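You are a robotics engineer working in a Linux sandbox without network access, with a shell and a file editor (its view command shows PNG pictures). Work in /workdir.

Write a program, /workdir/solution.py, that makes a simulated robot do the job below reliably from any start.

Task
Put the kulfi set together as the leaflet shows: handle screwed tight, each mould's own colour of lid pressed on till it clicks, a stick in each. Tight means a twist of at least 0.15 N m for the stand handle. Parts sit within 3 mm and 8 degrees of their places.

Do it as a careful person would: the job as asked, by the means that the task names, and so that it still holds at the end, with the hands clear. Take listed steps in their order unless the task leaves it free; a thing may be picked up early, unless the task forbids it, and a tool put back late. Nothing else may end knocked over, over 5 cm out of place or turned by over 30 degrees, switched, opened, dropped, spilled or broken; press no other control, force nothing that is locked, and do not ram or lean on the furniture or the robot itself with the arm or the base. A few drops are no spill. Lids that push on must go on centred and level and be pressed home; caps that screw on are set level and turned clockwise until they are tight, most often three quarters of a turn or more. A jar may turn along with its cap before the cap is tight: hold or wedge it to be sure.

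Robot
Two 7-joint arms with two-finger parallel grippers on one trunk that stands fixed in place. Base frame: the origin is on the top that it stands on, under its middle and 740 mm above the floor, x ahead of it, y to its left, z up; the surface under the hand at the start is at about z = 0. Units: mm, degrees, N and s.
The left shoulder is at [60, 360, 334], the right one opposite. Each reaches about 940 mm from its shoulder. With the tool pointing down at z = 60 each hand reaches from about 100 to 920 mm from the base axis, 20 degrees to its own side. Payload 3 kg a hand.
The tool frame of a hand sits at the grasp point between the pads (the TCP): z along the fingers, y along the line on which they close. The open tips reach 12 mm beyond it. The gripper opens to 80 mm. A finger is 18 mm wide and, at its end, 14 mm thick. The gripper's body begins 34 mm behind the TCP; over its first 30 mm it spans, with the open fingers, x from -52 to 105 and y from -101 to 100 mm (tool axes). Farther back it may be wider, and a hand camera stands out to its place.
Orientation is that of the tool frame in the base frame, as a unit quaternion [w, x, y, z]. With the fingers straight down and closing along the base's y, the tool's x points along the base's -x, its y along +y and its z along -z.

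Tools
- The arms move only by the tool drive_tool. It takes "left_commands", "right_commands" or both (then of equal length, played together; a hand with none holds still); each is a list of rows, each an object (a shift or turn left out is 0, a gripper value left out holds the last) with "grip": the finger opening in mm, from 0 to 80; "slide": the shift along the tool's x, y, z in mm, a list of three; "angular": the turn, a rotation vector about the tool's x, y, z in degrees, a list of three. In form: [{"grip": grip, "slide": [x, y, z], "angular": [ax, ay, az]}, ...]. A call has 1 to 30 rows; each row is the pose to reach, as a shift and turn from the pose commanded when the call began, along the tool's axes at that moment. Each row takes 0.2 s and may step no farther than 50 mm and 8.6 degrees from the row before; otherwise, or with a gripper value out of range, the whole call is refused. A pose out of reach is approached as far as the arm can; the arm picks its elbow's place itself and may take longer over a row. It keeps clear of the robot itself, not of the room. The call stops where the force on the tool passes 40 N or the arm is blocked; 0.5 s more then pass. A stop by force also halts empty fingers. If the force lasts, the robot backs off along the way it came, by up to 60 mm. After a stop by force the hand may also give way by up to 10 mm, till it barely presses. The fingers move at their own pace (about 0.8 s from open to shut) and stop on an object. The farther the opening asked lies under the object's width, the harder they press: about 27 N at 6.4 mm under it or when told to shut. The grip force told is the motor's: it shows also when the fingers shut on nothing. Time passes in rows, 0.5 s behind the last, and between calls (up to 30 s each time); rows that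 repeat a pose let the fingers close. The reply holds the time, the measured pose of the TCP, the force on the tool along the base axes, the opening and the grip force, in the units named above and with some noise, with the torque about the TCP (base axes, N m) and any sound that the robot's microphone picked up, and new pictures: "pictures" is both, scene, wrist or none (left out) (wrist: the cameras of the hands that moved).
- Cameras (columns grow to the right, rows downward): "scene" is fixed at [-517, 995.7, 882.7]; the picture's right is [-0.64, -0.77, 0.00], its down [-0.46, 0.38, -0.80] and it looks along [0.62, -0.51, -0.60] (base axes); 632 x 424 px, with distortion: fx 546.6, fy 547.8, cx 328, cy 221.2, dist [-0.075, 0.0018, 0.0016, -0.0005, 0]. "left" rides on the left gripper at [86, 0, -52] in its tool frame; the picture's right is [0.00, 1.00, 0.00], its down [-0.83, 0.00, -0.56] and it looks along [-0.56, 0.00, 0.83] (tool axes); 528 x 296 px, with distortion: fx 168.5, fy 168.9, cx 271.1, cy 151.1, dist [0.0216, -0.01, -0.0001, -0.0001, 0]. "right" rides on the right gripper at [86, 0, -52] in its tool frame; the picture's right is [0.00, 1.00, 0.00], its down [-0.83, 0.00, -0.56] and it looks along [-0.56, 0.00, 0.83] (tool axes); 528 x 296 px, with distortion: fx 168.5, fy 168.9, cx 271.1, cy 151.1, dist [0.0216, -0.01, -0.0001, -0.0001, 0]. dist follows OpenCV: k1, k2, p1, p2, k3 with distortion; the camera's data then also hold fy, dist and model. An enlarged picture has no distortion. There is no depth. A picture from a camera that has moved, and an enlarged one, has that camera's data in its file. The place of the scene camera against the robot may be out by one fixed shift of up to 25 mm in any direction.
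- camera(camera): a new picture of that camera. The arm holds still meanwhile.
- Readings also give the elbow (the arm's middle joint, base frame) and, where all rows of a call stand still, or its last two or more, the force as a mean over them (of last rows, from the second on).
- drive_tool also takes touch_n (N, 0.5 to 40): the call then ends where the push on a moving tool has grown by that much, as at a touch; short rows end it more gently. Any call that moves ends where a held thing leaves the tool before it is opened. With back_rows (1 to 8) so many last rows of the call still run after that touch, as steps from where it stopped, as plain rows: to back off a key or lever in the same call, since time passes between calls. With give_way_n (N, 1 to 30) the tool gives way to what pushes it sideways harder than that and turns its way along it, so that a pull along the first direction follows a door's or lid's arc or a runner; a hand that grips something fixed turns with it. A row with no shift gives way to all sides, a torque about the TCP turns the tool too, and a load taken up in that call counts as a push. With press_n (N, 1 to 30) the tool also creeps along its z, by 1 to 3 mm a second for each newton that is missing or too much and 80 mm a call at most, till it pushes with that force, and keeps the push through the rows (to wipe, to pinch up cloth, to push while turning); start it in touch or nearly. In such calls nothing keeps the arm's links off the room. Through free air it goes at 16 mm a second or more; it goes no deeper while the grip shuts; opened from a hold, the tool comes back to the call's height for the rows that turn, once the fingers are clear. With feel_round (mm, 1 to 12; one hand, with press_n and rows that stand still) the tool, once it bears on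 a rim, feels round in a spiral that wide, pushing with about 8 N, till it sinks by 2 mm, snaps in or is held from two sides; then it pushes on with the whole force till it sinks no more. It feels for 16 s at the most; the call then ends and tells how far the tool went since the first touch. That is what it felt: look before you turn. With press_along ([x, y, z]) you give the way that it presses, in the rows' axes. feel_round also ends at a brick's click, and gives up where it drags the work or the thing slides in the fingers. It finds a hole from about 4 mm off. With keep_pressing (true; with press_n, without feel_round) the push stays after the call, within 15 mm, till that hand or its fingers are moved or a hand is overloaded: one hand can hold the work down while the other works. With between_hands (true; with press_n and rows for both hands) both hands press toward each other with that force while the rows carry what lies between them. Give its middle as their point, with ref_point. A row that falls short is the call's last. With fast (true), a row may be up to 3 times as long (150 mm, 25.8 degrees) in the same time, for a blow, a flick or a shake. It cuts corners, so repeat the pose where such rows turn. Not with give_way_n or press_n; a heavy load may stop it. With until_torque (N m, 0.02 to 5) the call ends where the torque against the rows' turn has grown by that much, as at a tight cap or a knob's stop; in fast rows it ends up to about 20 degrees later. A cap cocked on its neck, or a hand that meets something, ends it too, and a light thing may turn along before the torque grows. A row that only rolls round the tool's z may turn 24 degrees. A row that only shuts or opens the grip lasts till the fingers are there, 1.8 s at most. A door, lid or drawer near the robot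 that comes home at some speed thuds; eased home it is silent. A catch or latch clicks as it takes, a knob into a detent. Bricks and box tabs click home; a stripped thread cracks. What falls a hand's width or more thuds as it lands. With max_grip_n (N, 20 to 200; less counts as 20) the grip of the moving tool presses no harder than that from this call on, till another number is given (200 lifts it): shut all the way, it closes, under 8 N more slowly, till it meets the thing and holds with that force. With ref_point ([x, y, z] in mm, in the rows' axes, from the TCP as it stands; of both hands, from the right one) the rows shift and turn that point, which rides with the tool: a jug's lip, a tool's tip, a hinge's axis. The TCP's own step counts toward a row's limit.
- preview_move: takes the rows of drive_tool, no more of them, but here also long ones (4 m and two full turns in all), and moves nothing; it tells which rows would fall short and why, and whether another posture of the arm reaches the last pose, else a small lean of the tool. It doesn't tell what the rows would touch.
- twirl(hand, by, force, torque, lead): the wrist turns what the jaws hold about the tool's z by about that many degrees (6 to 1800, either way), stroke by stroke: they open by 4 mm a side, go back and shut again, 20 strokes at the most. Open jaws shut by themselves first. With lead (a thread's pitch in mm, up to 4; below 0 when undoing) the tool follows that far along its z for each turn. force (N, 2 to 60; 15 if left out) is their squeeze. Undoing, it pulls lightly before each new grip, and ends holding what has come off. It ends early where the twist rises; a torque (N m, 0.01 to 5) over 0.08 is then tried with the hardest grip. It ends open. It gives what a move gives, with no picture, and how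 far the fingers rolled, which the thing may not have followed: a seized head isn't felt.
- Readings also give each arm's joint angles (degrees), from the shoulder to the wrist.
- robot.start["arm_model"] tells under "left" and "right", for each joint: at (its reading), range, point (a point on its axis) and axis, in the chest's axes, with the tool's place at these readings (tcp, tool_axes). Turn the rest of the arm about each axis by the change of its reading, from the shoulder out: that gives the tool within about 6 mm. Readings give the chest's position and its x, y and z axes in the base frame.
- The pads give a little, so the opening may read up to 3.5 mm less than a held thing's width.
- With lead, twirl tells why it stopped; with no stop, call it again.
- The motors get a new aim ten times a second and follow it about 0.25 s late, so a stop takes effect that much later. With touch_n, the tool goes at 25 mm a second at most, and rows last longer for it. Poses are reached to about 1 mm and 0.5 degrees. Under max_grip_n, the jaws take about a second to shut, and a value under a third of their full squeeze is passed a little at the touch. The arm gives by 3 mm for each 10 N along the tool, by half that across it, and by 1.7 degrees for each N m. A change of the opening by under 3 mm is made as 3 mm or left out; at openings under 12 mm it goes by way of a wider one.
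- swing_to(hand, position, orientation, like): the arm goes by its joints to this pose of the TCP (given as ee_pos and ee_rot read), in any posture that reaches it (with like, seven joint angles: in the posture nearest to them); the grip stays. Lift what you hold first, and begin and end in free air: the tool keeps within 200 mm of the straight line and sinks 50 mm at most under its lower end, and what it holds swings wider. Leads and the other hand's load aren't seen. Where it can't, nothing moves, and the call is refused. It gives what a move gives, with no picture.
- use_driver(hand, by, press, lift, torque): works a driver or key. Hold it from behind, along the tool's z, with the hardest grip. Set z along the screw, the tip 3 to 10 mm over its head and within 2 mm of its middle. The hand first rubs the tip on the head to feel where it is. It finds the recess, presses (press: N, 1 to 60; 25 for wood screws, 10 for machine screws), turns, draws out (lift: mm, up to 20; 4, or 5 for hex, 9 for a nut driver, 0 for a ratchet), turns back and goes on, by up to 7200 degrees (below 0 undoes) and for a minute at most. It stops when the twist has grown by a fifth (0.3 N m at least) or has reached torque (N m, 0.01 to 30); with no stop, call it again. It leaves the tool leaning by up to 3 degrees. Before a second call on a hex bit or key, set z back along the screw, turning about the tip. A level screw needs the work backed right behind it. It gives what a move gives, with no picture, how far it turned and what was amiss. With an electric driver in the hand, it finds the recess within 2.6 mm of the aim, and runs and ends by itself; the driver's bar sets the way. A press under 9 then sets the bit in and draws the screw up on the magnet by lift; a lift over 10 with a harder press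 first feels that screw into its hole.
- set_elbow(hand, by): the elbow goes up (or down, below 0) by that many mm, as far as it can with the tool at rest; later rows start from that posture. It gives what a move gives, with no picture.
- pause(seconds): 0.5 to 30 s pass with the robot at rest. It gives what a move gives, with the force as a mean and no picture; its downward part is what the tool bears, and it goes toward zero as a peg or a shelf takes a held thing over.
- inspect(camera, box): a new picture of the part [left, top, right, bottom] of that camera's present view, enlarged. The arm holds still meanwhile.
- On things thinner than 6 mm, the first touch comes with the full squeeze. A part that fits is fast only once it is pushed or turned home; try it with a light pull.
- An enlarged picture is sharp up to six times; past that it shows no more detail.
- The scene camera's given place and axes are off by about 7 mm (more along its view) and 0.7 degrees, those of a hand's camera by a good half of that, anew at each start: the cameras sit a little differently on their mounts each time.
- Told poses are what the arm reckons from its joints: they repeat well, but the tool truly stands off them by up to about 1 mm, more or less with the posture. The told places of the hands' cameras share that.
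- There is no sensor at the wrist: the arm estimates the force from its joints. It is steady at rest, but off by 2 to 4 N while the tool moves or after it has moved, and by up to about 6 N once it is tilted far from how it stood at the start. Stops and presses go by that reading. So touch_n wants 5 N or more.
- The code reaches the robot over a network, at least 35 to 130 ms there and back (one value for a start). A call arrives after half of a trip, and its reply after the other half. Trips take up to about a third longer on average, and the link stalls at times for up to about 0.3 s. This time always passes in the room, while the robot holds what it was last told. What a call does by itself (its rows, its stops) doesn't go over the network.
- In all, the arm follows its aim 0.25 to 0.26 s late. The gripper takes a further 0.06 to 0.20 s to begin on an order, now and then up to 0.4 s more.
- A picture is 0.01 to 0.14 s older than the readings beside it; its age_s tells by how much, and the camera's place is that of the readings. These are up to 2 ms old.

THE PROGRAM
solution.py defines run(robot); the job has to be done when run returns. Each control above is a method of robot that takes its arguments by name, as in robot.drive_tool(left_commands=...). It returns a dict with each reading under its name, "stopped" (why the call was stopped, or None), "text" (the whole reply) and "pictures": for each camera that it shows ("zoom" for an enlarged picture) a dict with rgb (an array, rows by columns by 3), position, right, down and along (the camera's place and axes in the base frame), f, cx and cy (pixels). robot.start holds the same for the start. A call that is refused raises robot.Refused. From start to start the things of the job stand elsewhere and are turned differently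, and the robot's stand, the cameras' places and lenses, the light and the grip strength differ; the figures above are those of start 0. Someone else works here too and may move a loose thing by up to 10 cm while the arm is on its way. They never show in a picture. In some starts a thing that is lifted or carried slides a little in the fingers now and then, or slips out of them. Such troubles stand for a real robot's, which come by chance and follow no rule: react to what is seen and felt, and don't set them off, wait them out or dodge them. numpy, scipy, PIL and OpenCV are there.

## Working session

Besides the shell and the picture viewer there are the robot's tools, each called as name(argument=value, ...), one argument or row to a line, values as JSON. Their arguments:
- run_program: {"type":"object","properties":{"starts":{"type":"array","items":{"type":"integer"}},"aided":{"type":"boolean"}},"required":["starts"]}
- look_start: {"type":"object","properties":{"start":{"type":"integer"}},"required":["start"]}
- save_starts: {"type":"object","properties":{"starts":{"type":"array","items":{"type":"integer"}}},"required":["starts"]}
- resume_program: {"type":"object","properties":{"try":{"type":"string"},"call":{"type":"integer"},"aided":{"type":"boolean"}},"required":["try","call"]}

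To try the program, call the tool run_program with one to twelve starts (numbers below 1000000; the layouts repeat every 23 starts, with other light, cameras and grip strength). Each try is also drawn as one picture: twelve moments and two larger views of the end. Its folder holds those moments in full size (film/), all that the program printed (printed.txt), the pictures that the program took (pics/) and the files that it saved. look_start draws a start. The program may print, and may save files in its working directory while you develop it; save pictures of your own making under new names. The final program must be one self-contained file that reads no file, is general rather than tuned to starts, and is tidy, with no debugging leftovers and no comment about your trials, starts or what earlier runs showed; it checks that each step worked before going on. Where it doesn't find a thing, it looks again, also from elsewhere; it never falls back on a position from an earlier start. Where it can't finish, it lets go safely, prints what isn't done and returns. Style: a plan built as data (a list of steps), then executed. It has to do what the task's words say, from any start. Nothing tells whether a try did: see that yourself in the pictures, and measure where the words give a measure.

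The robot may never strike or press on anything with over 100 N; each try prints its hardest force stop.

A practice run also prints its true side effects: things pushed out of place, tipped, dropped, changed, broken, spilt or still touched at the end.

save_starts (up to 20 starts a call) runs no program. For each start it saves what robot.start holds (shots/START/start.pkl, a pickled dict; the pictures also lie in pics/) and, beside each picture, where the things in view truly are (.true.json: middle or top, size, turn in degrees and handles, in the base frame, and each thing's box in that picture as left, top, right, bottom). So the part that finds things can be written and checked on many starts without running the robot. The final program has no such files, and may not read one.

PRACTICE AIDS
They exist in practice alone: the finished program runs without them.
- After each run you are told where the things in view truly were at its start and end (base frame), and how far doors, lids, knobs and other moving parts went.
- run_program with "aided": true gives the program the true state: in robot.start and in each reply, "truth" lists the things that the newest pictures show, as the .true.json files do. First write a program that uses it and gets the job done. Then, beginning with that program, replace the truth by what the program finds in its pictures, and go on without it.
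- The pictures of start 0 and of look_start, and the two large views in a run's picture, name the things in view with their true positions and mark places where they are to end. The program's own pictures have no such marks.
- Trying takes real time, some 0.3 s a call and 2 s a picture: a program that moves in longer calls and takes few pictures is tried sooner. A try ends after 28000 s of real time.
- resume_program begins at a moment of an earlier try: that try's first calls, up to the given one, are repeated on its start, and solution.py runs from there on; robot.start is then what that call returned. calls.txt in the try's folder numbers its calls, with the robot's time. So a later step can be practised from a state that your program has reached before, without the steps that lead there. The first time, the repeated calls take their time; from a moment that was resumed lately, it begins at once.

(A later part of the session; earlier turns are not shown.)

```bash
cd /workdir && cat dev/dbg.py && cat dev/build && cat dev/ed.py dev/sf.py dev/st.py dev/grid.py && ls runs | tail -20 && cat runs/020_start5/log.txt | head -150
```

```text
# ======== development diagnostics
import re, pickle, time, traceback
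np.set_printoptions(precision=1, suppress=True, linewidth=220)
_log = open('log.txt', 'w'); _state = dict(t=0, n=0, truth=None, cpu=time.process_time()); _fits = []
_print = print
def log(*a): _log.write(f"{_state['t']:.0f} " + ' '.join(str(x) for x in a) + '\n'); _log.flush()
def print(*a): log('PRINT', *a); _print(*[str(x)[:160] for x in a])
_NAME = {'base':'kulfi stand base','holder':'mould holder','mould':'kulfi mould','lid':'mould lid','handle':'stand handle','stick':'bamboo stick'}
class _Robot:
    def __init__(s, r): s._r = r; s.start = r.start; s.Refused = r.Refused
    def __getattr__(s, name):
        f = getattr(s._r, name)
        def call(**kw):
            try: r = f(**kw)
            except s.Refused as e: log('REFUSED', name, e); raise
            _state['n'] += 1; _state['t'] = r.get('time_s', _state['t'])
            if name in ('camera', 'inspect'): _state['truth'] = r.get('truth')
            heard = [l for l in r['text'].split('\n') if l.startswith('heard')]
            if r.get('stopped') or heard: log(f"  #{_state['n']} stop", re.sub(r'stopped in | .left hand.|the force on the tool changed by as much as was asked.*', '', str(r.get('stopped')))[:120], heard, 'z', r['left_ee_pos'][2], 'F', r['left_force'], 'gap', r['left_finger_gap'])
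            elif name == 'drive_tool' and norm(r['left_force']) > 9: log(f"  #{_state['n']} force", r['left_force'], 'twist', r['left_wrist_torque'][2], 'grip', r['left_grasp_force'], 'z', r['left_ee_pos'][2])
            if name == 'preview_move' and 'fall short' in r['text']: log('  preview', r['text'][:260].replace('\n', ' '))
            return r
        return call
def _truth(th):
    T = _state['truth']
    if not T or th.kind not in _NAME: return ''
    c = moved(th.T, th.shape.bounds.mean(0)); T = [t for t in T if t['name'] == _NAME[th.kind]]
    if not T: return ''
    t = min(T, key=lambda t: norm(t['centre'] - c))
    if norm(t['centre'] - c) > 25: return ''
    return f"| err {c - t['centre']} tilt {t['tilt']}" + (f" yaw {wrapped(bearing(th.T[:3,0]) - t['yaw'], 0, 60):.1f}" if th.kind in ('base', 'holder') else '')
_fit = fit
def fit(view, things, others, frame, search, spread):
    T0 = [t.T for t in things]; q = _fit(view, things, others, frame, search, spread)
    d = inv(frame) @ things[0].T @ inv(T0[0]) @ frame; k = len(_fits)
    _fits.append(dict(n=_state['n'], picture=view.picture, camera=view.camera, hand=view.hand, gap=view.gap, things=[(t.kind, T, t.colour) for t, T in zip(things, T0)], after=[t.T for t in things], others=[(t.kind, t.T) for t in others], frame=frame, search=search, spread=spread, q=q))
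    log(f"  fit{k} #{_state['n']} {things[0]} q={q:.2f} d={d[:3,3]} {Rotation.from_matrix(d[:3,:3]).as_rotvec(degrees=True)} {_truth(things[0])}")
    return q
def _wrap(cls, name, text):
    f = getattr(cls, name)
    def g(self, *a, **k):
        r = f(self, *a, **k); log(' ', name, text(self, r, *a)); return r
    setattr(cls, name, g)
_wrap(Job, 'go', lambda s, r, *a: f"{polar(r).round().astype(int)} q={np.round(s.arm.joints).astype(int)} e{s.arm.elbow:.0f} off={s.arm.pose[:3,3]-s.arm.aim[:3,3]}")
_wrap(Job, 'set_down', lambda s, r, *a: f'{s.loose[-1]} at {s.loose[-1].middle} lean {lean(s.loose[-1].T):.0f}')
_wrap(Job, 'lower', lambda s, r, *a: f'{r:.1f}')
_wrap(Job, 'take_hold', lambda s, r, th, *a: f'{th} at {th.place} gap {s.arm.gap}')
_wrap(Job, 'turn_handle', lambda s, r, *a: f'stop {r} turned {s.turned:.0f}')
_wrap(Job, 'work_spot', lambda s, r, *a: f'{r[0]} {[str(t) for t in r[1]]} leaflet {s.leaflet.distance(r[0]):.0f}')
_wrap(Job, 'calibrate', lambda s, r, *a: f"{s.arm.mount[:3,3]} {Rotation.from_matrix(s.arm.mount[:3,:3]).as_rotvec(degrees=True).round(2).tolist()}")
_stocks = []
def _stock(s, r, *a):
    _stocks.append(dict(n=_state['n'], views=[(v.picture, v.gap) for v in s.overview.views], mount=s.arm.mount, in_hand=s.arm.in_hand, things=[(t.kind, t.T, t.colour) for t in s.things()]))
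    return f'missing {r} ' + ' '.join(f"{t.kind[0]}{(t.colour or '-')[0]}({t.middle[0]:.0f},{t.middle[1]:.0f}{',L' if lean(t.T) > 30 else ''})" for t in s.things()[len(FIXTURES):] if (t not in a[0] and t not in s.stand.values() if a and a[0] else t.kind != 'stick'))
_wrap(Job, 'take_stock', _stock)
def _step(step):
    def action(job, *a):
        log(f"STEP #{_state['n']}", step.name, f"cpu {time.process_time() - _state['cpu']:.0f}"); return step.action(job, *a)
    return Step(step.name, action, step.arguments)
PLAN = [_step(s) for s in PLAN][:STOP_AFTER]
_run = run
if SKIP:
    def _run(robot):
        job = Job(robot); dirty = False
        for step in PLAN:
            for k in range(3):
                try:
                    if dirty: job.recover()
                    dirty = False; step.action(job, *step.arguments); break
                except (Trouble, robot.Refused) as trouble:
                    log('TROUBLE', step.name, trouble); dirty = True
                except KeyError as e:
                    log('SKIPPED', e); break
            else:
                print('FAILED', step.name)
                if not step.name.startswith(('stand', 'press', 'put')): return
def run(robot):
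    try: _run(_Robot(robot))
    except Exception: log(traceback.format_exc()); raise
    finally: pickle.dump(dict(fits=_fits, stocks=_stocks), open('debug.pkl', 'wb'))
#!/bin/bash
cd /workdir; cat src/a_geometry.py src/b_vision.py src/c_arm.py src/d_job.py > src/all.py
if [ "$1" = final ]; then cp src/all.py solution.py; else (cat src/all.py; echo "STOP_AFTER = ${1:-99}; SKIP = ${SKIP:-0}"; cat dev/dbg.py) > solution.py; fi
python3 -m py_compile solution.py && wc -l src/all.py
A,B,C,D=['/workdir/src/'+f for f in('a_geometry.py','b_vision.py','c_arm.py','d_job.py')]
G='/workdir/dev/dbg.py'
def sub(path, a, b, n=1):
    s=open(path).read(); assert s.count(a)>=1, (path,a)
    assert n==0 or s.count(a)==n, (s.count(a),a)
    open(path,'w').write(s.replace(a,b))
"""sf.py out run:k[,k..] ...  -> overlay of fits (before: red, after: green)"""
import sys, pickle, glob, numpy as np, cv2
sys.path.insert(0, '/workdir/src')
from all import *
def load(run):
    return pickle.load(open(glob.glob(f'/workdir/runs/{run}/debug.pkl')[0], 'rb'))
def mkview(f):
    v = View(f['picture'], np.eye(4), np.eye(4), f['gap']); v.camera, v.hand = f['camera'], f['hand']; return v
def draw(f, sc=1.0, Ts=None, dots=True):
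    v = mkview(f); im = cv2.resize(np.ascontiguousarray(f['picture']['rgb'][..., ::-1]), None, fx=sc, fy=sc, interpolation=cv2.INTER_CUBIC)
    others = [Thing(k, T) for k, T in f['others']]
    for col, TT in (((0, 0, 255), [t[1] for t in f['things']]), ((0, 160, 0), Ts or f['after'])) if dots else ():
        th = [Thing(t[0], T, t[2]) for t, T in zip(f['things'], TT)]
        p, n = v.outline(th, others)
        for u in v.project(p): cv2.circle(im, tuple(((u + .5) * sc * 16 - 8).round().astype(int)), 16 if col[1] else 8, col, -1, cv2.LINE_AA, 4)
    return im
def montage(ims, cols):
    h = max(i.shape[0] for i in ims); w = max(i.shape[1] for i in ims); M = np.zeros((-(-len(ims) // cols) * h, min(cols, len(ims)) * w, 3), np.uint8)
    for k, i in enumerate(ims): M[k // cols * h:k // cols * h + i.shape[0], k % cols * w:k % cols * w + i.shape[1]] = i
    return M
if __name__ == '__main__':
    ims = []; cols = int(sys.argv[2]); size = int(sys.argv[3])
    for a in sys.argv[4:]:
        run, ks = a.split(':'); D = load(run)
        for k in ks.split(','):
            f = D['fits'][int(k.rstrip('n'))]; im = draw(f, size / max(f['picture']['rgb'].shape[:2]), dots=not k.endswith('n'))
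            cv2.putText(im, f"{run}:{k} q={f['q']:.2f}", (3, 14), 0, 0.45, (0, 0, 0), 1); ims.append(im)
    cv2.imwrite(sys.argv[1], montage(ims, cols))
"""st.py run[:k] ... replay take_stock on the stored views, listing the guesses"""
import sys; sys.path.insert(0,'/workdir/dev')
from sf import *
import time
np.set_printoptions(precision=0,suppress=True,linewidth=220)
for a in sys.argv[1:]:
    run,k=a.split(':'); S=load(run)['stocks'][int(k)]
    views=[View(p,S['mount'],S['in_hand'],g) for p,g in S['views']]
    t=time.time(); O=Overview(views)
    taken=[Thing(k,T,c) for k,T,c in S['things'] if k not in('mould','lid','handle','holder') or T[2,3]>3]
    for kind,st,h in SEARCHES[3:]:
        for col in {c for k,c in KIT if k==kind}:
            g=sorted(O.guesses(kind,col,st,h,taken),key=lambda g:-g[0])[:3]
            if g: print(kind,col,'lying' if len(st)>1 else '',[(round(float(l),2),*th.middle[:2].round().astype(int).tolist(),round(heading(th))) for l,th in g])
    print(a,time.time()-t)
import sys, cv2, numpy as np
# grid.py out cols scale files...
out,cols,sc=sys.argv[1],int(sys.argv[2]),float(sys.argv[3]); fs=sys.argv[4:]
ims=[]
for f in fs:
    im=cv2.imread(f); im=cv2.resize(im,None,fx=sc,fy=sc,interpolation=cv2.INTER_CUBIC if sc>1 else cv2.INTER_AREA)
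    cv2.putText(im,f.split('/')[-1][:-4],(3,14),0,0.45,(0,255,255),1); ims.append(im)
h=max(i.shape[0] for i in ims); w=max(i.shape[1] for i in ims)
rows=-(-len(ims)//cols); M=np.zeros((rows*h,cols*w,3),np.uint8)
for k,i in enumerate(ims): M[k//cols*h:k//cols*h+i.shape[0],k%cols*w:k%cols*w+i.shape[1]]=i
cv2.imwrite(out,M)
016_start6
016_start7
016_start8
016_start9
017_start1
017_start19
017_start3
017_start5
018_start1
018_start19
018_start3
018_start5
019_start1
019_start19
019_start3
019_start5
020_start1
020_start19
020_start3
020_start5
0 STEP #0 lift the right arm out of the way cpu 0
5 STEP #2 find the parts cpu 0
10   go [ 70 340 320   0   0  35] q=[-47 -14 -22 132  -3  95   4] e659 off=[-0.1 -0.3 -0.5]
12   go [ 30 400 320   0   0  15] q=[-26 -16  -3 135  -1  75   1] e661 off=[ 0.5 -0.3 -0.2]
15   go [  5 340 320   0   0  38] q=[-14 -10   8 131   1  98  -1] e660 off=[ 0.1 -0.7  0.3]
18   go [-40 400 320   0   0  15] q=[  7 -18  31 135   8  76  -8] e656 off=[-0.4  0.1 -0.2]
20   go [-62 340 320   0   0  35] q=[ 18 -17  41 132   7  95  -9] e655 off=[-0.1  0.2 -0.3]
23   go [-62 340 320 -70   0  20] q=[ 38 -36  30 150  -2  69 -69] e632 off=[ 0.4 -0.2 -0.5]
23   take_stock missing [] l-(712,310) bw(180,51) bw(237,354) ly(354,-45) ly(285,30) lp(264,-90) my(267,636) my(378,744) lg(393,105) mg(222,771) lp(276,132) mp(315,525) lg(432,21) hw(447,252) mg(438,537) mp(390,660) hb(102,549)
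23 STEP #21 calibrate the camera cpu 6
34   go [-16 334 230   0   0   0] q=[  0 -31  17 164  12  46  -9] e646 off=[-0.3  0.4 -0.2]
34   fit0 #24 holder q=0.97 d=[-0.8 -2.   0.2] [-0.6 -0.2 -1.6] | err [ 3.2 -3.   0.2] tilt 0 yaw 0.4
38   go [-18 392 142  63   0   0] q=[-18  -5  38 157   7  27  58] e655 off=[-0.   0.1 -0.2]
38   fit1 #27 holder q=0.98 d=[ 0.5  3.3 -0.4] [-0.1 -0.6 -0. ] | err [ 3.8  0.2 -0.4] tilt 0 yaw 0.4
42   go [-15 443 137   0   0  25] q=[-17  16  32 130  -9  62   7] e618 off=[-0.4  0.5  0.1]
42   fit2 #30 holder q=0.98 d=[-1.8 -2.3 -1.2] [-0.5 -0.3  0.2] | err [ 2.1 -2.2 -1.2] tilt 0 yaw 0.6
46   go [-13 396 142 -78   0   0] q=[-18  -4  32 157   5  27 -81] e655 off=[-0.6  0.1 -0.2]
46   fit3 #33 holder q=0.97 d=[-2.5 -0.2 -0. ] [-0.5  0.5 -0.2] | err [-0.4 -2.5 -0. ] tilt 0 yaw 0.4
49   go [ -14  413  142 -142    0    0] q=[ -13   -1   28  154    1   27 -142] e652 off=[-0.   0.1 -0.6]
49   fit4 #36 holder q=0.97 d=[-0.7  2.7 -0.3] [ 0.2  0.5 -0. ] | err [-1.2  0.1 -0.3] tilt 0 yaw 0.4
49   take_stock missing [] l-(715,310) bw(180,54) bw(237,357) lp(261,-90) ly(354,-45) ly(285,33) my(264,639) lp(276,135) hw(444,252) lg(393,108) lg(429,21) my(378,747) mg(222,774) mg(435,537) mp(315,522) mp(387,663) hb(99,552)
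49 STEP #36 slide the base clear of the arm cpu 13
61   go [ -1 230 103   0   0  30] q=[-46 -10  50 166  10  51  -8] e654 off=[ 0.   0.  -0.1]
61   fit5 #39 base q=0.85 d=[1.  1.8 0.6] [ -0.    0.  -11.9] | err [ 1.  -0.2  0.6] tilt 0 yaw 0.1
61   work_spot [282. 360.   0.] [] leaflet 267
68   go [  0 178  45 -12   0  45] q=[-46  -5  53 166  -1  62  -6] e653 off=[-0.6  0.1 -0.2]
68   fit6 #42 base q=0.81 d=[0.2 0.1 0.2] [-0.  -0.  -0.1] | err [ 1.1 -0.1  0.7] tilt 0 yaw 0.0
73   take_hold base at [238.1 358.9   0.7] gap 20.5
80   go [  0 275 103   0   0  30] q=[-51  -1  51 158   1  52  -1] e651 off=[-0.2 -0.1  0. ]
80   fit7 #51 base q=0.86 d=[-0.   0.6 -0. ] [-0.   0.  -0.1] | err [ 0.7 -0.4  0.7] tilt 0 yaw -0.1
80 STEP #51 seat the holder on the base cpu 18
82   go [  0 275 103   0   0  30] q=[-51  -1  51 158   1  52  -1] e651 off=[-0.   0.1 -0. ]
82   fit8 #54 base q=0.86 d=[-0.  0. -0.] [-0.  0.  0.] | err [ 0.7 -0.4  0.7] tilt 0 yaw -0.1
87   go [-16 399  20 -39   0  35] q=[-28  30  50 132 -42  70   0] e581 off=[ 0.1 -0.1  0. ]
87   fit9 #57 holder q=0.97 d=[0.2 0.6 0.9] [-0.  -0.  -1.8] | err [ 1.2 -0.4  0.9] tilt 0 yaw 0.2
91   take_hold holder at [444.2 252.6   0.9] gap 25.3
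97   go [  0 222  64  18   0  35] q=[-53 -12  51 164  19  60  -3] e654 off=[0.4 0.  0.3]
97   fit10 #64 holder q=0.91 d=[ 0.2  0.1 -0. ] [ 0.  -0.1 -0.1] | err [ 1.3 -0.2  1. ] tilt 0 yaw -0.3
105   #68 stop row 24:  [] z 64.5 F [-0.5, 0.0, -0.5] gap 25.3
105   lower -0.3
111   go [  0 246 157   0   0  15] q=[-35 -33  44 172  28  54 -20] e631 off=[ 0.5 -0.3  0.1]
111   fit11 #74 holder q=0.91 d=[-0.1 -0.7  0.4] [-0.  -0.  -0.2] | err [ 1.6 -0.1  1.1] tilt 0 yaw -0.3
111 STEP #74 slide the stand into easy reach cpu 20
113   go [  0 246 158   0   0  15] q=[-35 -33  44 172  28  54 -20] e631 off=[ 0.5  0.4 -0.5]
113   fit12 #77 holder q=0.91 d=[-0.  -0.   0.1] [-0. -0.  0.] | err [ 1.6 -0.1  1.2] tilt 0 yaw -0.3
113   work_spot [420. 252.   0.] [] leaflet 149
117   go [  0 222  65  18   0  35] q=[-49 -13  47 164  19  62  -2] e655 off=[ 0.2 -0.2  0.5]
117   fit13 #80 holder q=0.92 d=[-0.1  0.2  0.1] [ 0. -0. -0.] | err [1.5 0.1 1.3] tilt 0 yaw -0.3
122   take_hold holder at [281.5 360.1  45.3] gap 25.3
131   go [-17 370 161   0   0   0] q=[-31 -17  53 160  26  33 -18] e651 off=[ 0.2  0.2 -0.1]
131   fit14 #89 holder q=0.91 d=[ 0.  -0.9  0.1] [-0.  -0.   0.3] | err [ 0.8 -0.3  1.4] tilt 0 yaw 0.0
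131 STEP #89 start the handle on its stud cpu 23
137   go [ 79 196  82  -7   0  35] q=[-88 -17  13 168   1  63  -6] e660 off=[ 0.   0.1 -0.4]
137   fit15 #92 handle q=0.43 d=[2.5 2.8 0.4] [-0. -0.  0.] | err [0.5 0.8 0.4] tilt 0
142   take_hold handle at [101.5 554.8   0.4] gap 28.8
147   go [ 82 400  82 -12   0  35] q=[-92  18  13 130 -10  68  -2] e611 off=[ 0.7  0.8 -0.4]
147   fit16 #99 handle q=0.60 d=[-1.7 -0.2  2.2] [0.1 0.1 0. ] | err [ 0.1 -1.1  1.8] tilt 1
151   #101 stop row 9:  [] z 82.2 F [0.0, -0.5, -0.8] gap 28.8
151   lower 1.6
154   set_down handle at [114. 756.  44.] lean 0
160   go [ 82 400  82 -10   0   0] q=[-92  -3  10 156   1  27 -12] e654 off=[-0.5  0.1  0.1]
160   fit17 #107 handle q=0.37 d=[0.7 1.3 0.4] [-0.  0. -0.] | err [0.7 0.3 0.4] tilt 0
164   take_hold handle at [114.7 757.3   0.4] gap 28.5
173   go [-17 376 154  49   0   0] q=[-34 -28  54 157  33  45  25] e637 off=[-0.3  0.  -0.2]
173   fit18 #114 handle q=0.68 d=[-1.5  0.1 -2.2] [ 0.2  0.2 -0. ] | err [-0.2  0.1  2. ] tilt 0
173   fit19 #115 holder q=0.90 d=[-0.1  0.1 -0.1] [-0. -0. -0.] | err [ 0.7 -0.3  1.3] tilt 0 yaw -0.0
178   #118 stop row 9:  [] z 156.8 F [0.2, -1.2, -5.5] gap 28.5
178   lower 0.3
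179   #119 force [-4.5, -1.0, 14.0] twist 0.15 grip 24.2 z 156.4
186   #120 force [0.2, -5.6, 11.6] twist 0.08 grip 24.9 z 155.7
189   turn_handle stop False turned 209
189 STEP #123 screw the handle tight cpu 28
199   go [-17 376 153  68   0   0] q=[-44 -32  66 157  43  45  37] e620 off=[ 0.  -0.4  0.2]
199   fit20 #128 holder q=0.84 d=[-2.9  1.4 -0.1] [-0.  -0.  -0.6] | err [0.8 0.2 1.2] tilt 0 yaw 0.4
204   #131 force [-10.3, -0.2, 22.9] twist 0.19 grip 25.6 z 152.9
210   #132 force [-6.3, -2.2, 18.8] twist 0.1 grip 24.9 z 152.1
214   turn_handle stop False turned 436
222   go [-17 372 152  68   0   0] q=[-49 -40  72 156  51  52  31] e593 off=[-0.3 -0.2  0.4]
222   fit21 #139 holder q=0.86 d=[ 1.  -0.6 -0.1] [-0.  -0.  -0.1] | err [ 0.7 -0.5  1.1] tilt 0 yaw 0.3
227   #142 force [-8.2, -1.3, 22.1] twist 0.25 grip 24.8 z 152.2
233   #143 force [-6.9, -2.0, 20.0] twist 0.16 grip 25.3 z 151.0
236   turn_handle stop False turned 664
246   go [-17 374 151  68   0   0] q=[-16 -18  36 160  18  36  55] e655 off=[-0.2  0.3 -0.2]
246   fit22 #151 holder q=0.86 d=[ 1.3 -0.5  0. ] [-0.  -0.  -0.2] | err [ 1.1 -0.   1.1] tilt 0 yaw 0.1
251   #154 force [-8.0, 0.5, 22.3] twist 0.29 grip 25.0 z 151.3
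258   #155 force [-4.7, -0.7, 17.8] twist 0.12 grip 25.7 z 150.7
261   turn_handle stop False turned 893
269   go [-17 375 151  68   0   0] q=[-27 -20  48 159  25  38  50] e649 off=[ 0.4 -0.  -0.2]
269   fit23 #162 holder q=0.83 d=[ 1.1 -0.5  0. ] [-0. -0. -0.] | err [ 1.2 -0.5  1.1] tilt 0 yaw 0.1
274   #165 force [-10.0, 0.0, 22.8] twist 0.22 grip 25.5 z 150.4
280   #166 force [-5.9, -2.4, 15.6] twist 0.18 grip 25.0 z 149.4
285   turn_handle stop False turned 1121
293   go [-17 376 150  68   0   0] q=[-40 -27  62 158  37  42  41] e633 off=[ 0.1 -0.   0. ]
293   fit24 #173 holder q=0.83 d=[ 0.9 -0.4  0.1] [ 0. -0. -0.] | err [1.1 0.1 1.2] tilt 0 yaw 0.1
298   #176 force [-7.8, -2.2, 23.7] twist 0.27 grip 25.3 z 150.2
304   #177 force [-6.3, -2.4, 19.6] twist 0.19 grip 24.6 z 149.1
307   turn_handle stop False turned 1349
316   go [-17 377 149  68   0   0] q=[-49 -36  72 156  48  49  34] e603 off=[-0.3 -0.  -0.2]
316   fit25 #184 holder q=0.84 d=[ 0.7 -0.7 -0.1] [-0.  -0.   0.1] | err [ 0.7 -0.6  1.1] tilt 0 yaw 0.2
321   #187 force [-9.0, -1.4, 23.7] twist 0.29 grip 25.0 z 149.8
325   #188 stop row 18: the torque grew by the amount asked; the commanded pose is now the measured one [] z 148.4 F [-0.1, -3.5, 0.3] gap 28.8
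327   turn_handle stop True turned 1481
334   go [-17 378 149  68   0   0] q=[-50 -38  73 156  50  50  32] e598 off=[0.3 0.4 0.2]
334   fit26 #194 holder q=0.85 d=[ 3.1 -0.8 -0.2] [-0.  -0.   1.6] | err [ 0.8 -0.4  1. ] tilt 0 yaw -0.2
339   #197 force [-7.0, -0.8, 20.3] twist 0.27 grip 25.0 z 148.8
341   #198 stop row 4: the torque grew by the amount asked; the commanded pose is now the measured one [] z 147.9 F [-1.2, -1.9, 1.2] gap 28.8
343   turn_handle stop True turned 1486
346   go [-17 381 149  68   0   0] q=[-49 -35  72 155  48  48  34] e608 off=[ 0.2  0.  -0.1]
346   fit27 #204 holder q=0.85 d=[1.9 0.2 0.1] [-0.  -0.   0.5] | err [ 0.7 -0.3  1.1] tilt 0 yaw 0.3
346 STEP #204 stand a pink mould in seat 1 cpu 33
356   go [ 32 302  85  -8   0  15] q=[-73 -18  46 163  15  46 -19] e652 off=[-0.2  0.  -0.2]
356   fit28 #207 pink mould q=0.78 d=[-0.7  3.4  0.6] [ 0. -0.  0.] | err [1.3 0.4 0.1] tilt 0
360   take_hold pink mould at [314.3 525.4   0.6] gap 37.4
371   go [-23 418  93  -6   0  15] q=[-67 -19  91 141  20  56 -21] e632 off=[-0.2 -0.1  0.5]
371   fit29 #214 pink mould q=0.72 d=[-0.7  0.   0.5] [-0.1 -0.4 -0. ] | err [0.9 0.1 1.6] tilt 0
371   fit30 #215 holder q=0.90 d=[-0.4 -0.5 -0.2] [-0. -0.  0.] | err [ 0.3 -0.8  0.9] tilt 0 yaw 0.3
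380   #218 stop row 27:  [] z 92.2 F [0.1, -1.7, 1.4] gap 37.4
380   lower -0.1
382   fit31 #221 pink mould q=0.85 d=[-0.8  1.1  0.8] [0.  0.1 0. ] | err [ 1.  -0.5  1.2] tilt 0
382 STEP #221 stand a green mould in seat 2 cpu 42
382   preview left hand would fall short: row 22, 23, 24, 25, 26 (row 22: joint 1 at its end (1 is at the shoulder); short by 12.0 mm and 2.0 degrees; another posture of the arm reaches the last pose)
382   preview left hand would fall short: row 28 (row 28: joint 1 at its end (1 is at the shoulder); short by 59.0 mm and 0.0 degrees; another posture of the arm reaches the last pose)
382   preview left hand would fall short: row 22, 23, 24, 25, 26, 27 (row 22: joint 1 at its end (1 is at the shoulder); short by 9.0 mm and 1.0 degrees; another posture of the arm reaches the last pose)
397   go [ 69 445  85 -33   0  15] q=[-164  -52   98  135   49   65  -66] e520 off=[-0.2  0.3  0.3]
397   fit32 #229 green mould q=0.74 d=[1.2 0.4 0.7] [ 0. -0.  0.] | err [1.2 0.4 0.2] tilt 0
402   take_hold green mould at [223.2 774.4   0.7] gap 37.4
412   go [-16 439  92  47   0  15] q=[-81 -49  90 136  59  77   2] e542 off=[-0.2 -0.2  0.2]
412   fit33 #237 green mould q=0.62 d=[0.1 0.1 0.7] [ 0.2 -0.4  0. ] | err [1.3 0.1 1.4] tilt 0
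412   fit34 #238 holder q=0.89 d=[0.7 0.3 0.3] [ 0.  0. -0.] | err [ 1.  -0.5  1.2] tilt 0 yaw 0.3
422   #241 stop row 27:  [] z 91.9 F [0.3, -0.6, 0.8] gap 37.4
422   lower -0.1
424   fit35 #244 green mould q=0.89 d=[-0.4 -0.6  0.5] [0.1 0.  0. ] | err [0.6 0.6 1.2] tilt 0
424 STEP #244 stand a yellow mould in seat 3 cpu 51
436   go [ 54 346  85  -6   0  25] q=[-138  -11   87  149   10   58  -14] e645 off=[ 0.3 -0.7 -0.6]
436   fit36 #249 yellow mould q=0.81 d=[1.5 0.3 0.6] [ 0. -0. -0.] | err [1.5 1.3 0.1] tilt 0
441   take_hold yellow mould at [265.5 639.3   0.6] gap 37.4
449   go [-10 409  92  83   0  25] q=[-84 -38  84 145  65  74  29] e589 off=[ 0.1  0.6 -0.3]
449   fit37 #256 yellow mould q=0.70 d=[-1.2 -0.4  0.7] [ 0.3 -1.1  0. ] | err [0.8 1.  1.2] tilt 1
449   fit38 #257 holder q=0.89 d=[-0.4  0.2  0.1] [0. 0. 0.] | err [ 0.6 -0.2  1.3] tilt 0 yaw 0.3
458   #260 stop row 26:  [] z 91.7 F [0.4, -2.6, 0.1] gap 37.4
458   lower -0.5
460   fit39 #263 yellow mould q=0.88 d=[ 0.4 -0.3  0.2] [-0.2  0.1 -0. ] | err [0.5 0.8 1. ] tilt 0
460 STEP #263 stand a pink mould in seat 4 cpu 59
469   go [ 43 446  85  -7   0   0] q=[-136  -33   98  144   52   44  -43] e592 off=[-0.1  0.  -0.3]
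469   fit40 #267 pink mould q=0.79 d=[4.4 6.6 0.6] [ 0. -0. -0.] | err [1.4 0.6 0.1] tilt 0
473   take_hold pink mould at [391.4 669.6   0.6] gap 37.4
480   go [ -9 353  92 -19   0   0] q=[-56 -46  74 159  57  54 -60] e572 off=[ 0.1 -0.2  0.1]
480   fit41 #274 pink mould q=0.48 d=[-0.4 -0.3  1.6] [ 0.1 -0.   0. ] | err [ 0.7 -0.5  2.4] tilt 0
480   fit42 #275 holder q=0.93 d=[ 0.1 -0.4  0.3] [-0.   0.   0.1] | err [ 0.7 -0.6  1.6] tilt 0 yaw 0.3
489   #278 stop row 26:  [] z 91.9 F [-0.9, -2.5, 0.1] gap 37.4
```

View /workdir/start0/pics/000_scene.png

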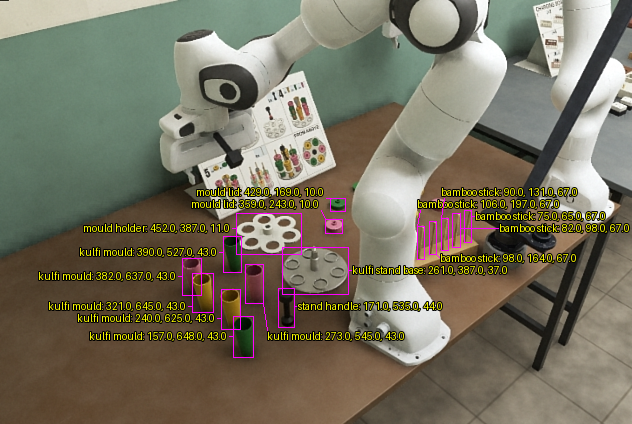

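```bash
cd /workdir && sed -n '168,330p' runs/020_start5/log.txt | cut -c1-200
```

```text
540   fit49 #311 green mould q=0.76 d=[-1.7 -0.6  0.2] [ 0.1 -0.7  0. ] | err [-0.2  0.3  1.2] tilt 0
540   fit50 #312 holder q=0.77 d=[ 0.1  0.3 -0.2] [-0.  0.  0.] | err [ 0.3 -0.   0.8] tilt 0 yaw 0.3
548   #315 stop row 25:  [] z 92.0 F [-0.4, -1.2, -0.9] gap 37.4
548   lower 0.1
551   fit51 #318 green mould q=0.84 d=[ 0.8 -0.1  0.6] [-0.1 -0.  -0. ] | err [0.1 0.2 0.9] tilt 0
551 STEP #318 stand a yellow mould in seat 6 cpu 71
564   go [ 51 501  85 -15   0  15] q=[-164  -39  111  124   37   62  -40] e559 off=[ 0.1 -0.3  0.1]
564   fit52 #324 yellow mould q=0.80 d=[ 1.3 -1.8  0.6] [ 0. -0.  0.] | err [1.3 1.2 0.1] tilt 0
569   take_hold yellow mould at [379.3 745.2   0.6] gap 37.4
581   go [-25 363  92 -46   0  15] q=[-44 -38  78 153  34  54 -68] e595 off=[-0.2 -0.1 -0.2]
581   fit53 #332 yellow mould q=0.75 d=[-1.2  0.8  0.7] [ 0.1 -0.9  0. ] | err [ 1.3 -1.   0.8] tilt 1
581   fit54 #333 holder q=0.82 d=[ 0.6 -0.6  0.1] [-0.  -0.  -0.1] | err [ 0.9 -0.6  0.9] tilt 0 yaw 0.2
590   #336 stop row 26:  [] z 91.9 F [-1.3, -0.6, 1.0] gap 37.1
590   lower -0.2
592   fit55 #339 yellow mould q=0.85 d=[0.1 1.6 0.8] [ 0. -0. -0.] | err [ 1.4 -0.4  1.1] tilt 0
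592 STEP #339 press a pink lid on mould 1 cpu 77
604   go [-66 493  25  -6   0   0] q=[-82 -20 151 138  22  26 -22] e605 off=[-0.3 -0.1 -0.1]
604   fit56 #344 pink lid q=0.78 d=[1.2 2.6 0.4] [-0.  0. -0.] 
609   take_hold pink lid at [262.2 -87.4   0.4] gap 13.1
616   go [-23 418 109 -13   0   0] q=[-40 -11  65 152  18  34 -26] e651 off=[-0.4  0.5 -0. ]
616   fit57 #351 pink lid q=0.76 d=[-0.9  0.2  1.7] [ 0.1 -2.1  0. ] 
616   fit58 #352 pink mould q=0.85 d=[-0.6 -0.1  0.1] [0. 0. 0.] | err [ 0.8 -0.5  1.3] tilt 0
623   #355 stop row 13:  [] z 108.2 F [0.2, -1.6, 0.8] gap 13.1
623   lower 0.8
625   #356 stop row 8:  ['heard: snap'] z 106.6 F [-0.1, -1.9, 1.1] gap 13.1
628   fit59 #359 pink lid q=0.75 d=[ 0.6  0.4 -0.5] [0.1 0.1 0. ] 
628 STEP #359 press a green lid on mould 2 cpu 84
638   go [-43 501  25  -5   0   0] q=[ -8  28  47 134 -41  32  23] e585 off=[-0.2  0.4 -0.1]
638   fit60 #363 green lid q=0.73 d=[0. 1. 0.] [ 0.  0. -0.] 
642   take_hold green lid at [429.  22.   0.] gap 12.5
650   go [-16 439 108  40   0   0] q=[-34  -3  50 149   4  33  37] e652 off=[ 0.3 -0.3 -0. ]
650   fit61 #370 green lid q=0.64 d=[0.4 0.4 1.1] [ 0.1  2.4 -0. ] 
650   fit62 #371 green mould q=0.86 d=[0.1 0.5 0.1] [-0. -0.  0.] | err [0.6 0.8 1. ] tilt 0
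657   #374 stop row 13:  [] z 108.1 F [-0.9, -1.6, 1.8] gap 12.5
657   lower 1.2
659   #375 stop row 9:  ['heard: snap'] z 106.9 F [-1.7, -0.8, 1.6] gap 12.5
662   fit63 #378 green lid q=0.87 d=[ 0.5  0.2 -0.3] [-0.   0.1 -0. ] 
662 STEP #378 press a yellow lid on mould 3 cpu 93
672   go [-54 500  25  -6   0   0] q=[  1  29  48 134 -43  33  24] e582 off=[ 0.1 -0.2 -0.1]
672   fit64 #382 yellow lid q=0.79 d=[-1.5  2.5  0.2] [-0.  0. -0.] 
676   take_hold yellow lid at [352.5 -42.5   0.2] gap 13.1
685   go [-10 410 108  28   0   0] q=[-40  -9  51 154  13  33  18] e654 off=[-0.2 -0.1 -0.3]
685   fit65 #389 yellow lid q=0.57 d=[0.4 0.1 1.2] [ 0.1  1.6 -0. ] 
685   fit66 #390 yellow mould q=0.86 d=[0.  0.  0.4] [ 0.  0. -0.] | err [0.9 0.4 1. ] tilt 0
692   #393 stop row 12:  [] z 108.2 F [0.0, -1.3, -0.5] gap 13.1
692   lower 1.0
694   #394 stop row 8:  ['heard: snap'] z 106.9 F [-0.6, -1.4, -0.7] gap 13.1
697   fit67 #397 yellow lid q=0.88 d=[-0.3 -0.2 -0.3] [-0.1  0.1 -0. ] 
697 STEP #397 press a pink lid on mould 4 cpu 101
705   go [-46 312  25  22   0   0] q=[-18  -5  71 170  24  12   6] e651 off=[ 0.1 -0.4 -0.3]
705   fit68 #401 pink lid q=0.83 d=[ 0.  -1.1  0.2] [-0.  0. -0.] | err [ 1.  -0.1 -0.2] tilt 0
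710   take_hold pink lid at [276.  133.9   0.2] gap 13.4
719   go [ -9 352 107 -21   0   0] q=[ -7 -16  18 164  10  32 -27] e659 off=[-0.  -0.3  0.5]
719   fit69 #408 pink lid q=0.78 d=[-1.3  0.2  1.4] [ 0.1 -1.9  0. ] | err [ 0.1 -0.   1.7] tilt 0
719   fit70 #409 pink mould q=0.84 d=[ 0.  -0.1  0.3] [-0.  0.  0.] | err [ 0.7 -0.4  1. ] tilt 0
725   #412 stop row 13:  [] z 108.0 F [1.0, -1.5, 1.0] gap 13.4
725   lower 1.3
727   #413 stop row 8:  ['heard: snap'] z 106.6 F [1.9, -2.1, 1.2] gap 13.4
730   fit71 #416 pink lid q=0.82 d=[ 0.2  0.2 -0.4] [-0.   0.2 -0. ] | err [ 1.  -0.2  0.7] tilt 0
730 STEP #416 press a green lid on mould 5 cpu 107
740   go [-37 418  25  73   0   0] q=[ -6  13  38 152 -24  20  90] e628 off=[-0.2 -0.2  0. ]
740   fit72 #420 green lid q=0.83 d=[ 0.6 -0.6 -0. ] [-0.  0. -0.] 
744   take_hold green lid at [393.6 107.4  -0. ] gap 12.8
758   go [ -18  328  108 -138    0    0] q=[  14  -20    4  169    3   32 -141] e659 off=[-0.3  0.1  0.4]
758   fit73 #428 green lid q=0.68 d=[-1.   0.3  1. ] [ 0.2  1.4 -0. ] 
758   fit74 #429 green mould q=0.87 d=[-0.4  0.4  0. ] [ 0. -0.  0.] | err [ 0.4 -0.8  0.9] tilt 0
764   #432 stop row 13:  [] z 107.7 F [-0.4, -2.6, -0.3] gap 12.8
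764   lower 0.6
766   #433 stop row 9:  ['heard: snap'] z 106.7 F [-0.4, -1.9, 1.4] gap 12.8
769   fit75 #436 green lid q=0.48 d=[-0.6  0.1 -0.7] [ 0.1 -0.3 -0. ] 
769 STEP #436 press a yellow lid on mould 6 cpu 114
776   go [-55 397  25 -77   0   0] q=[ 26   8  26 156 -13  17 -68] e636 off=[ 0.3  0.4 -0.5]
776   fit76 #440 yellow lid q=0.75 d=[-1.3  0.8 -0. ] [ 0. -0. -0.] 
780   take_hold yellow lid at [283.7  33.8  -0. ] gap 13.4
788   go [-25 363 108 -72   0   0] q=[  8 -14  18 162   8  32 -78] e660 off=[ 0.3 -0.   0.4]
788   fit77 #447 yellow lid q=0.68 d=[0.1 0.4 0.8] [0.  0.6 0. ] 
788   fit78 #448 yellow mould q=0.88 d=[-0.5  0.4 -0. ] [0. 0. 0.] | err [0.9 0.1 1.1] tilt 0
793   #451 stop row 8:  [] z 115.2 F [0.4, -1.0, -0.3] gap 13.4
793   lower 7.7
798   go [-24 362 108 -78   0  -1] q=[ 10 -14  16 163   9  31 -84] e660 off=[-0.  -0.   0.3]
798   fit79 #456 yellow lid q=0.66 d=[-1.4  0.2  0.4] [-0.  -0.9  0. ] 
798   fit80 #457 yellow mould q=0.88 d=[0.4 0.3 0.1] [-0.  0.  0.] | err [1.3 0.3 2.2] tilt 0
804   #460 stop row 13:  [] z 107.9 F [-1.8, -2.3, 1.5] gap 13.4
804   lower 0.3
807   #461 stop row 9:  ['heard: snap'] z 106.6 F [-2.4, -4.2, 1.3] gap 13.4
810   fit81 #464 yellow lid q=0.72 d=[ 0.4 -0.4 -0.9] [ 0.3 -0.1 -0. ] 
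810 STEP #464 put a stick in lid 1 cpu 121
832   go [-71 412 120 -13   0   0] q=[ 27 -11  46 153  14  35 -23] e655 off=[-0.2  0.4 -0.3]
832   fit82 #468 stick q=0.75 d=[-0.4 -0.5 -0.1] [-0. -0. -0.] | err [ 0.9 -0.4 -0.6] tilt 0
837   take_hold stick at [192.9 -30.4   3.9] gap 5.4
846   go [-23 417 127 -10   0   0] q=[  2 -16  21 150   8  46 -16] e659 off=[-0.4  0.6 -0.4]
846   fit83 #475 stick q=0.85 d=[-0.3  0.3  0.8] [ 0.1 -0.8  0. ] | err [1.4 0.5 1.2] tilt 0
846   fit84 #476 pink lid q=0.70 d=[ 0.1  0.6 -0. ] [0. 0. 0.] 
858   #480 stop row 9:  [] z 126.2 F [0.3, -1.9, 0.3] gap 5.4
858   lower -0.7
861   fit85 #483 stick q=0.75 d=[-0.8  0.4 -0.3] [ 0.4  0.1 -0. ] | err [ 0.7 -0.   0.4] tilt 0
861 STEP #483 put a stick in lid 2 cpu 143
881   go [-70 379 120 -14   0   0] q=[ 34 -17  40 159  19  35 -27] e655 off=[ 0.1  0.4 -0.2]
881   fit86 #487 stick q=0.90 d=[-0.6 -0.3 -0.1] [ 0. -0.  0.] | err [ 0.4 -0.7 -0.6] tilt 0
886   take_hold stick at [187.4   3.3   3.9] gap 5.4
896   go [-16 439 127 -11   0   0] q=[  2 -12  14 146   4  45 -14] e660 off=[-0.3  0.7 -0. ]
896   fit87 #494 stick q=0.85 d=[0.6 0.2 3.3] [-0.1  0.3  0. ] | err [0.3 0.2 2.9] tilt 0
896   fit88 #495 green lid q=0.80 d=[ 0.4  0.2 -0.1] [ 0.  0. -0.] 
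908   #499 stop row 8:  [] z 125.9 F [-0.2, -2.4, 0.4] gap 5.4
908   lower 1.8
910   fit89 #502 stick q=0.80 d=[-0.1  0.4  0. ] [-0.3 -0.5  0. ] | err [0.6 0.4 0.6] tilt 0
910 STEP #502 put a stick in lid 3 cpu 163
928   go [-69 345 120 -15   0   0] q=[ 40 -22  33 164  20  36 -29] e653 off=[-0.4 -0.2  0. ]
928   fit90 #506 stick q=0.69 d=[-1.1  2.9 -0.1] [-0. -0.  0.] | err [ 0.6  3.1 -0.6] tilt 0
933   take_hold stick at [181.6  40.1   3.9] gap 5.4
943   go [-10 410 127  18   0   0] q=[ -6 -17  16 151   6  46  14] e659 off=[ 0.1 -0.2 -0.2]
943   fit91 #513 stick q=0.84 d=[ 1.1 -0.   5.6] [ 0.  -0.7  0. ] | err [-1.4 -0.6  5.1] tilt 0
943   fit92 #514 yellow lid q=0.85 d=[ 0.7  0.9 -0.1] [-0.  0. -0.] 
954   #518 stop row 5:  [] z 126.2 F [-0.3, -0.5, 0.1] gap 5.4
954   lower 3.8
957   fit93 #521 stick q=0.95 d=[-0.4 -0.2 -0.1] [ 0.2 -0.2 -0. ] | err [0.  0.  0.5] tilt 1
957 STEP #521 put a stick in lid 4 cpu 181
972   go [-68 312 120  -4   0   0] q=[ 43 -29  31 170  24  38 -21] e645 off=[ 0.1 -0.4  0.3]
972   fit94 #525 stick q=0.84 d=[-0.8 -0.5 -0.1] [-0.  0.  0.] | err [ 0.5 -0.7 -0.6] tilt 0
976   take_hold stick at [176.5  70.3   3.9] gap 5.4
986   go [ -9 353 127 -18   0   0] q=[  4 -27   5 161   3  47 -20] e652 off=[-0.2  0.3 -0.1]
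986   fit95 #532 stick q=0.74 d=[0.5 0.3 2.9] [ 0.1  0.5 -0. ] | err [1.1 0.4 2.4] tilt 0
986   fit96 #533 pink lid q=0.73 d=[ 0.4  0.8 -0. ] [-0.  0.  0.] | err [ 1.4 -0.3  0.7] tilt 0
997   #537 stop row 8:  [] z 125.6 F [-0.1, -0.9, -0.3] gap 5.4
997   lower 1.6
1000   fit97 #540 stick q=0.86 d=[ 0.2 -0.  -0. ] [-0.7 -1.   0. ] | err [ 1.9 -0.6  0.6] tilt 0
1000 STEP #540 put a stick in lid 5 cpu 195
1010   go [-66 279 120  -6   0  35] q=[ 33 -12  35 153   3  72  -8] e657 off=[-0.1  0.3  0.5]
1010   fit98 #544 stick q=0.87 d=[-1.  -0.6 -0. ] [-0. -0. -0.] | err [ 1.  -0.2 -0.5] tilt 0
1015   take_hold stick at [171.  103.8   4. ] gap 5.4
1022   go [ -18  327  127 -105    0   35] q=[ 22 -32  11 166 -39  51 -65] e645 off=[-0.1 -0.1 -0.4]
1022   fit99 #551 stick q=0.85 d=[-0.9 -0.  -0.3] [ 0.  -0.5  0. ] | err [ 1.  -0.3 -0.4] tilt 0
1022   fit100 #552 green lid q=0.85 d=[ 0.8  0.4 -0.1] [-0.  0. -0.] 
1034   #556 stop row 9:  [] z 126.4 F [-1.2, -1.7, 1.7] gap 5.4
1034   lower -1.7
1036   fit101 #559 stick q=0.87 d=[0.4 0.5 0.1] [ 0.  -0.5 -0. ] | err [ 0.1 -0.9  0.2] tilt 1
1036 STEP #559 put a stick in lid 6 cpu 203
1046   go [-64 246 120  -8   0  25] q=[ 41 -26  28 165   9  63 -14] e650 off=[-0.   0.  -0.1]
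1046   fit102 #563 stick q=0.90 d=[-1.  -0.5 -0.1] [-0.  0.  0.] | err [ 0.7 -0.5 -0.6] tilt 0
1051   take_hold stick at [165.7 137.5   3.9] gap 5.4
1059   go [-25 363 126 -50   0  25] q=[ 21 -14  11 147 -16  66 -35] e660 off=[ 0.5  0.3 -0.6]
1059   fit103 #570 stick q=0.77 d=[ 0.7  0.3 -0.4] [ 0.2 -0.5  0. ] | err [ 0.9 -0.7 -0.8] tilt 0
1059   fit104 #571 yellow lid q=0.74 d=[ 0.2 -0.1 -0. ] [-0. -0. -0.] 
1071   #575 stop row 9:  [] z 125.5 F [-1.2, -0.6, 1.3] gap 5.4
1071   lower -1.7
1074   fit105 #578 stick q=0.90 d=[ 0.   0.6 -0.2] [-0.3  0.  -0. ] | err [ 1.  -0.7  0.1] tilt 0
1074 STEP #578 take the hand clear cpu 212
1080   go [ 30 400 320   0   0  15] q=[-13 -16 -16 135  -4  76   4] e660 off=[-0.3  0.1  0. ]
```

```bash
cd /workdir && grep -n -i "left the tool\|thud\|TROUBLE\|STEP" runs/020_start1/log.txt | cut -c1-220 | sed -n '1,90p'
```

```text
1:0 STEP #0 lift the right arm out of the way cpu 0
2:5 STEP #2 find the parts cpu 0
10:23 STEP #21 calibrate the camera cpu 6
22:50 STEP #36 slide the base clear of the arm cpu 13
31:81 STEP #51 seat the holder on the base cpu 18
43:110 STEP #74 slide the stand into easy reach cpu 20
52:131 STEP #89 start the handle on its stud cpu 23
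77:194 STEP #132 screw the handle tight cpu 29
115:346 STEP #213 stand a pink mould in seat 1 cpu 34
125:380 STEP #230 stand a green mould in seat 2 cpu 42
135:412 STEP #248 stand a yellow mould in seat 3 cpu 48
145:444 STEP #266 stand a pink mould in seat 4 cpu 54
155:475 STEP #284 stand a green mould in seat 5 cpu 59
170:516 STEP #311 stand a yellow mould in seat 6 cpu 62
180:552 STEP #330 press a pink lid on mould 1 cpu 67
191:589 STEP #349 press a green lid on mould 2 cpu 75
207:633 STEP #377 press a yellow lid on mould 3 cpu 84
211:660   #387 stop row 26: the held thing left the tool; the commanded pose is now the measured one ['heard: thud'] z 206.8 F [-2.0, 0.5, 1.9] gap 0.0
212:660 TROUBLE press a yellow lid on mould 3 the arm stopped: stopped in row 26 (left hand): the held thing left the tool; the commanded pose is now the measured one
224:686 STEP #409 press a yellow lid on mould 3 cpu 97
227:694 TROUBLE press a yellow lid on mould 3 the yellow lid is not where it was
238:726 STEP #436 press a yellow lid on mould 3 cpu 103
249:762 STEP #456 press a pink lid on mould 4 cpu 110
253:787   #466 stop row 17: the held thing left the tool; the commanded pose is now the measured one ['heard: thud'] z 207.1 F [-1.1, -0.7, 1.6] gap 0.0
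254:787 TROUBLE press a pink lid on mould 4 the arm stopped: stopped in row 17 (left hand): the held thing left the tool; the commanded pose is now the measured one
266:814 STEP #488 press a pink lid on mould 4 cpu 120
277:847 STEP #506 press a green lid on mould 5 cpu 128
288:881 STEP #525 press a yellow lid on mould 6 cpu 133
292:890 TROUBLE press a yellow lid on mould 6 the arm stopped: stopped in row 6 (left hand): the force on the tool changed by as much as was asked; the commanded pose now lies on the row's line, as far along as the tool 
300:910 STEP #551 press a yellow lid on mould 6 cpu 135
304:923 TROUBLE press a yellow lid on mould 6 the arm stopped: stopped in row 6 (left hand): the force on the tool changed by as much as was asked; the commanded pose now lies on the row's line, as far along as the tool 
312:945 STEP #576 press a yellow lid on mould 6 cpu 139
316:960 TROUBLE press a yellow lid on mould 6 the arm stopped: stopped in row 6 (left hand): the force on the tool changed by as much as was asked; the commanded pose now lies on the row's line, as far along as the tool 
325:980 STEP #602 put a stick in lid 1 cpu 142
335:1033 STEP #620 put a stick in lid 2 cpu 162
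339:1068   #630 stop row 19: the held thing left the tool; the commanded pose is now the measured one ['heard: thud'] z 241.0 F [-0.4, -1.1, 1.5] gap 0.0
340:1068 TROUBLE put a stick in lid 2 the arm stopped: stopped in row 19 (left hand): the held thing left the tool; the commanded pose is now the measured one
353:1094 STEP #652 put a stick in lid 2 cpu 185
363:1143 STEP #670 put a stick in lid 3 cpu 202
385:1195 TROUBLE put a stick in lid 3 the stick does not stay put in the fingers
393:1212 STEP #721 put a stick in lid 3 cpu 225
403:1231 TROUBLE put a stick in lid 3 the stick does not stay put in the fingers
409:1247   #750 stop row 10: the held thing left the tool; the commanded pose is now the measured one ['heard: thud'] z 319.0 F [-1.7, 0.3, 1.1] gap 0.3
410:1247 TROUBLE put a stick in lid 3 the stick is not in the fingers
423:1271 STEP #772 put a stick in lid 4 cpu 237
436:1307 TROUBLE put a stick in lid 4 the stick does not stay put in the fingers
444:1330   #811 stop None ['heard: thud'] z 126.4 F [-1.0, -0.5, 0.3] gap 79.9
465:1351 STEP #824 put a stick in lid 4 cpu 261
467:1367 TROUBLE put a stick in lid 4 the stick is not in the fingers
510:1436 STEP #884 put a stick in lid 4 cpu 284
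514:1460 TROUBLE put a stick in lid 4 no way there
523:1486   #913 stop None ['heard: thud, thud'] z 126.2 F [-1.3, -0.4, 1.1] gap 79.9
532:1492 STEP #917 put a stick in lid 5 cpu 295
533:1492 TROUBLE put a stick in lid 5 no way there
550:1526 STEP #942 put a stick in lid 5 cpu 301
554:1538 TROUBLE put a stick in lid 5 the arm stopped: stopped in row 6 (left hand): the force on the tool changed by as much as was asked; the commanded pose now lies on the row's line, as far along as the tool got
566:1564 STEP #970 put a stick in lid 5 cpu 310
576:1608 STEP #990 put a stick in lid 6 cpu 316
578:1608 STEP #990 take the hand clear cpu 316
```

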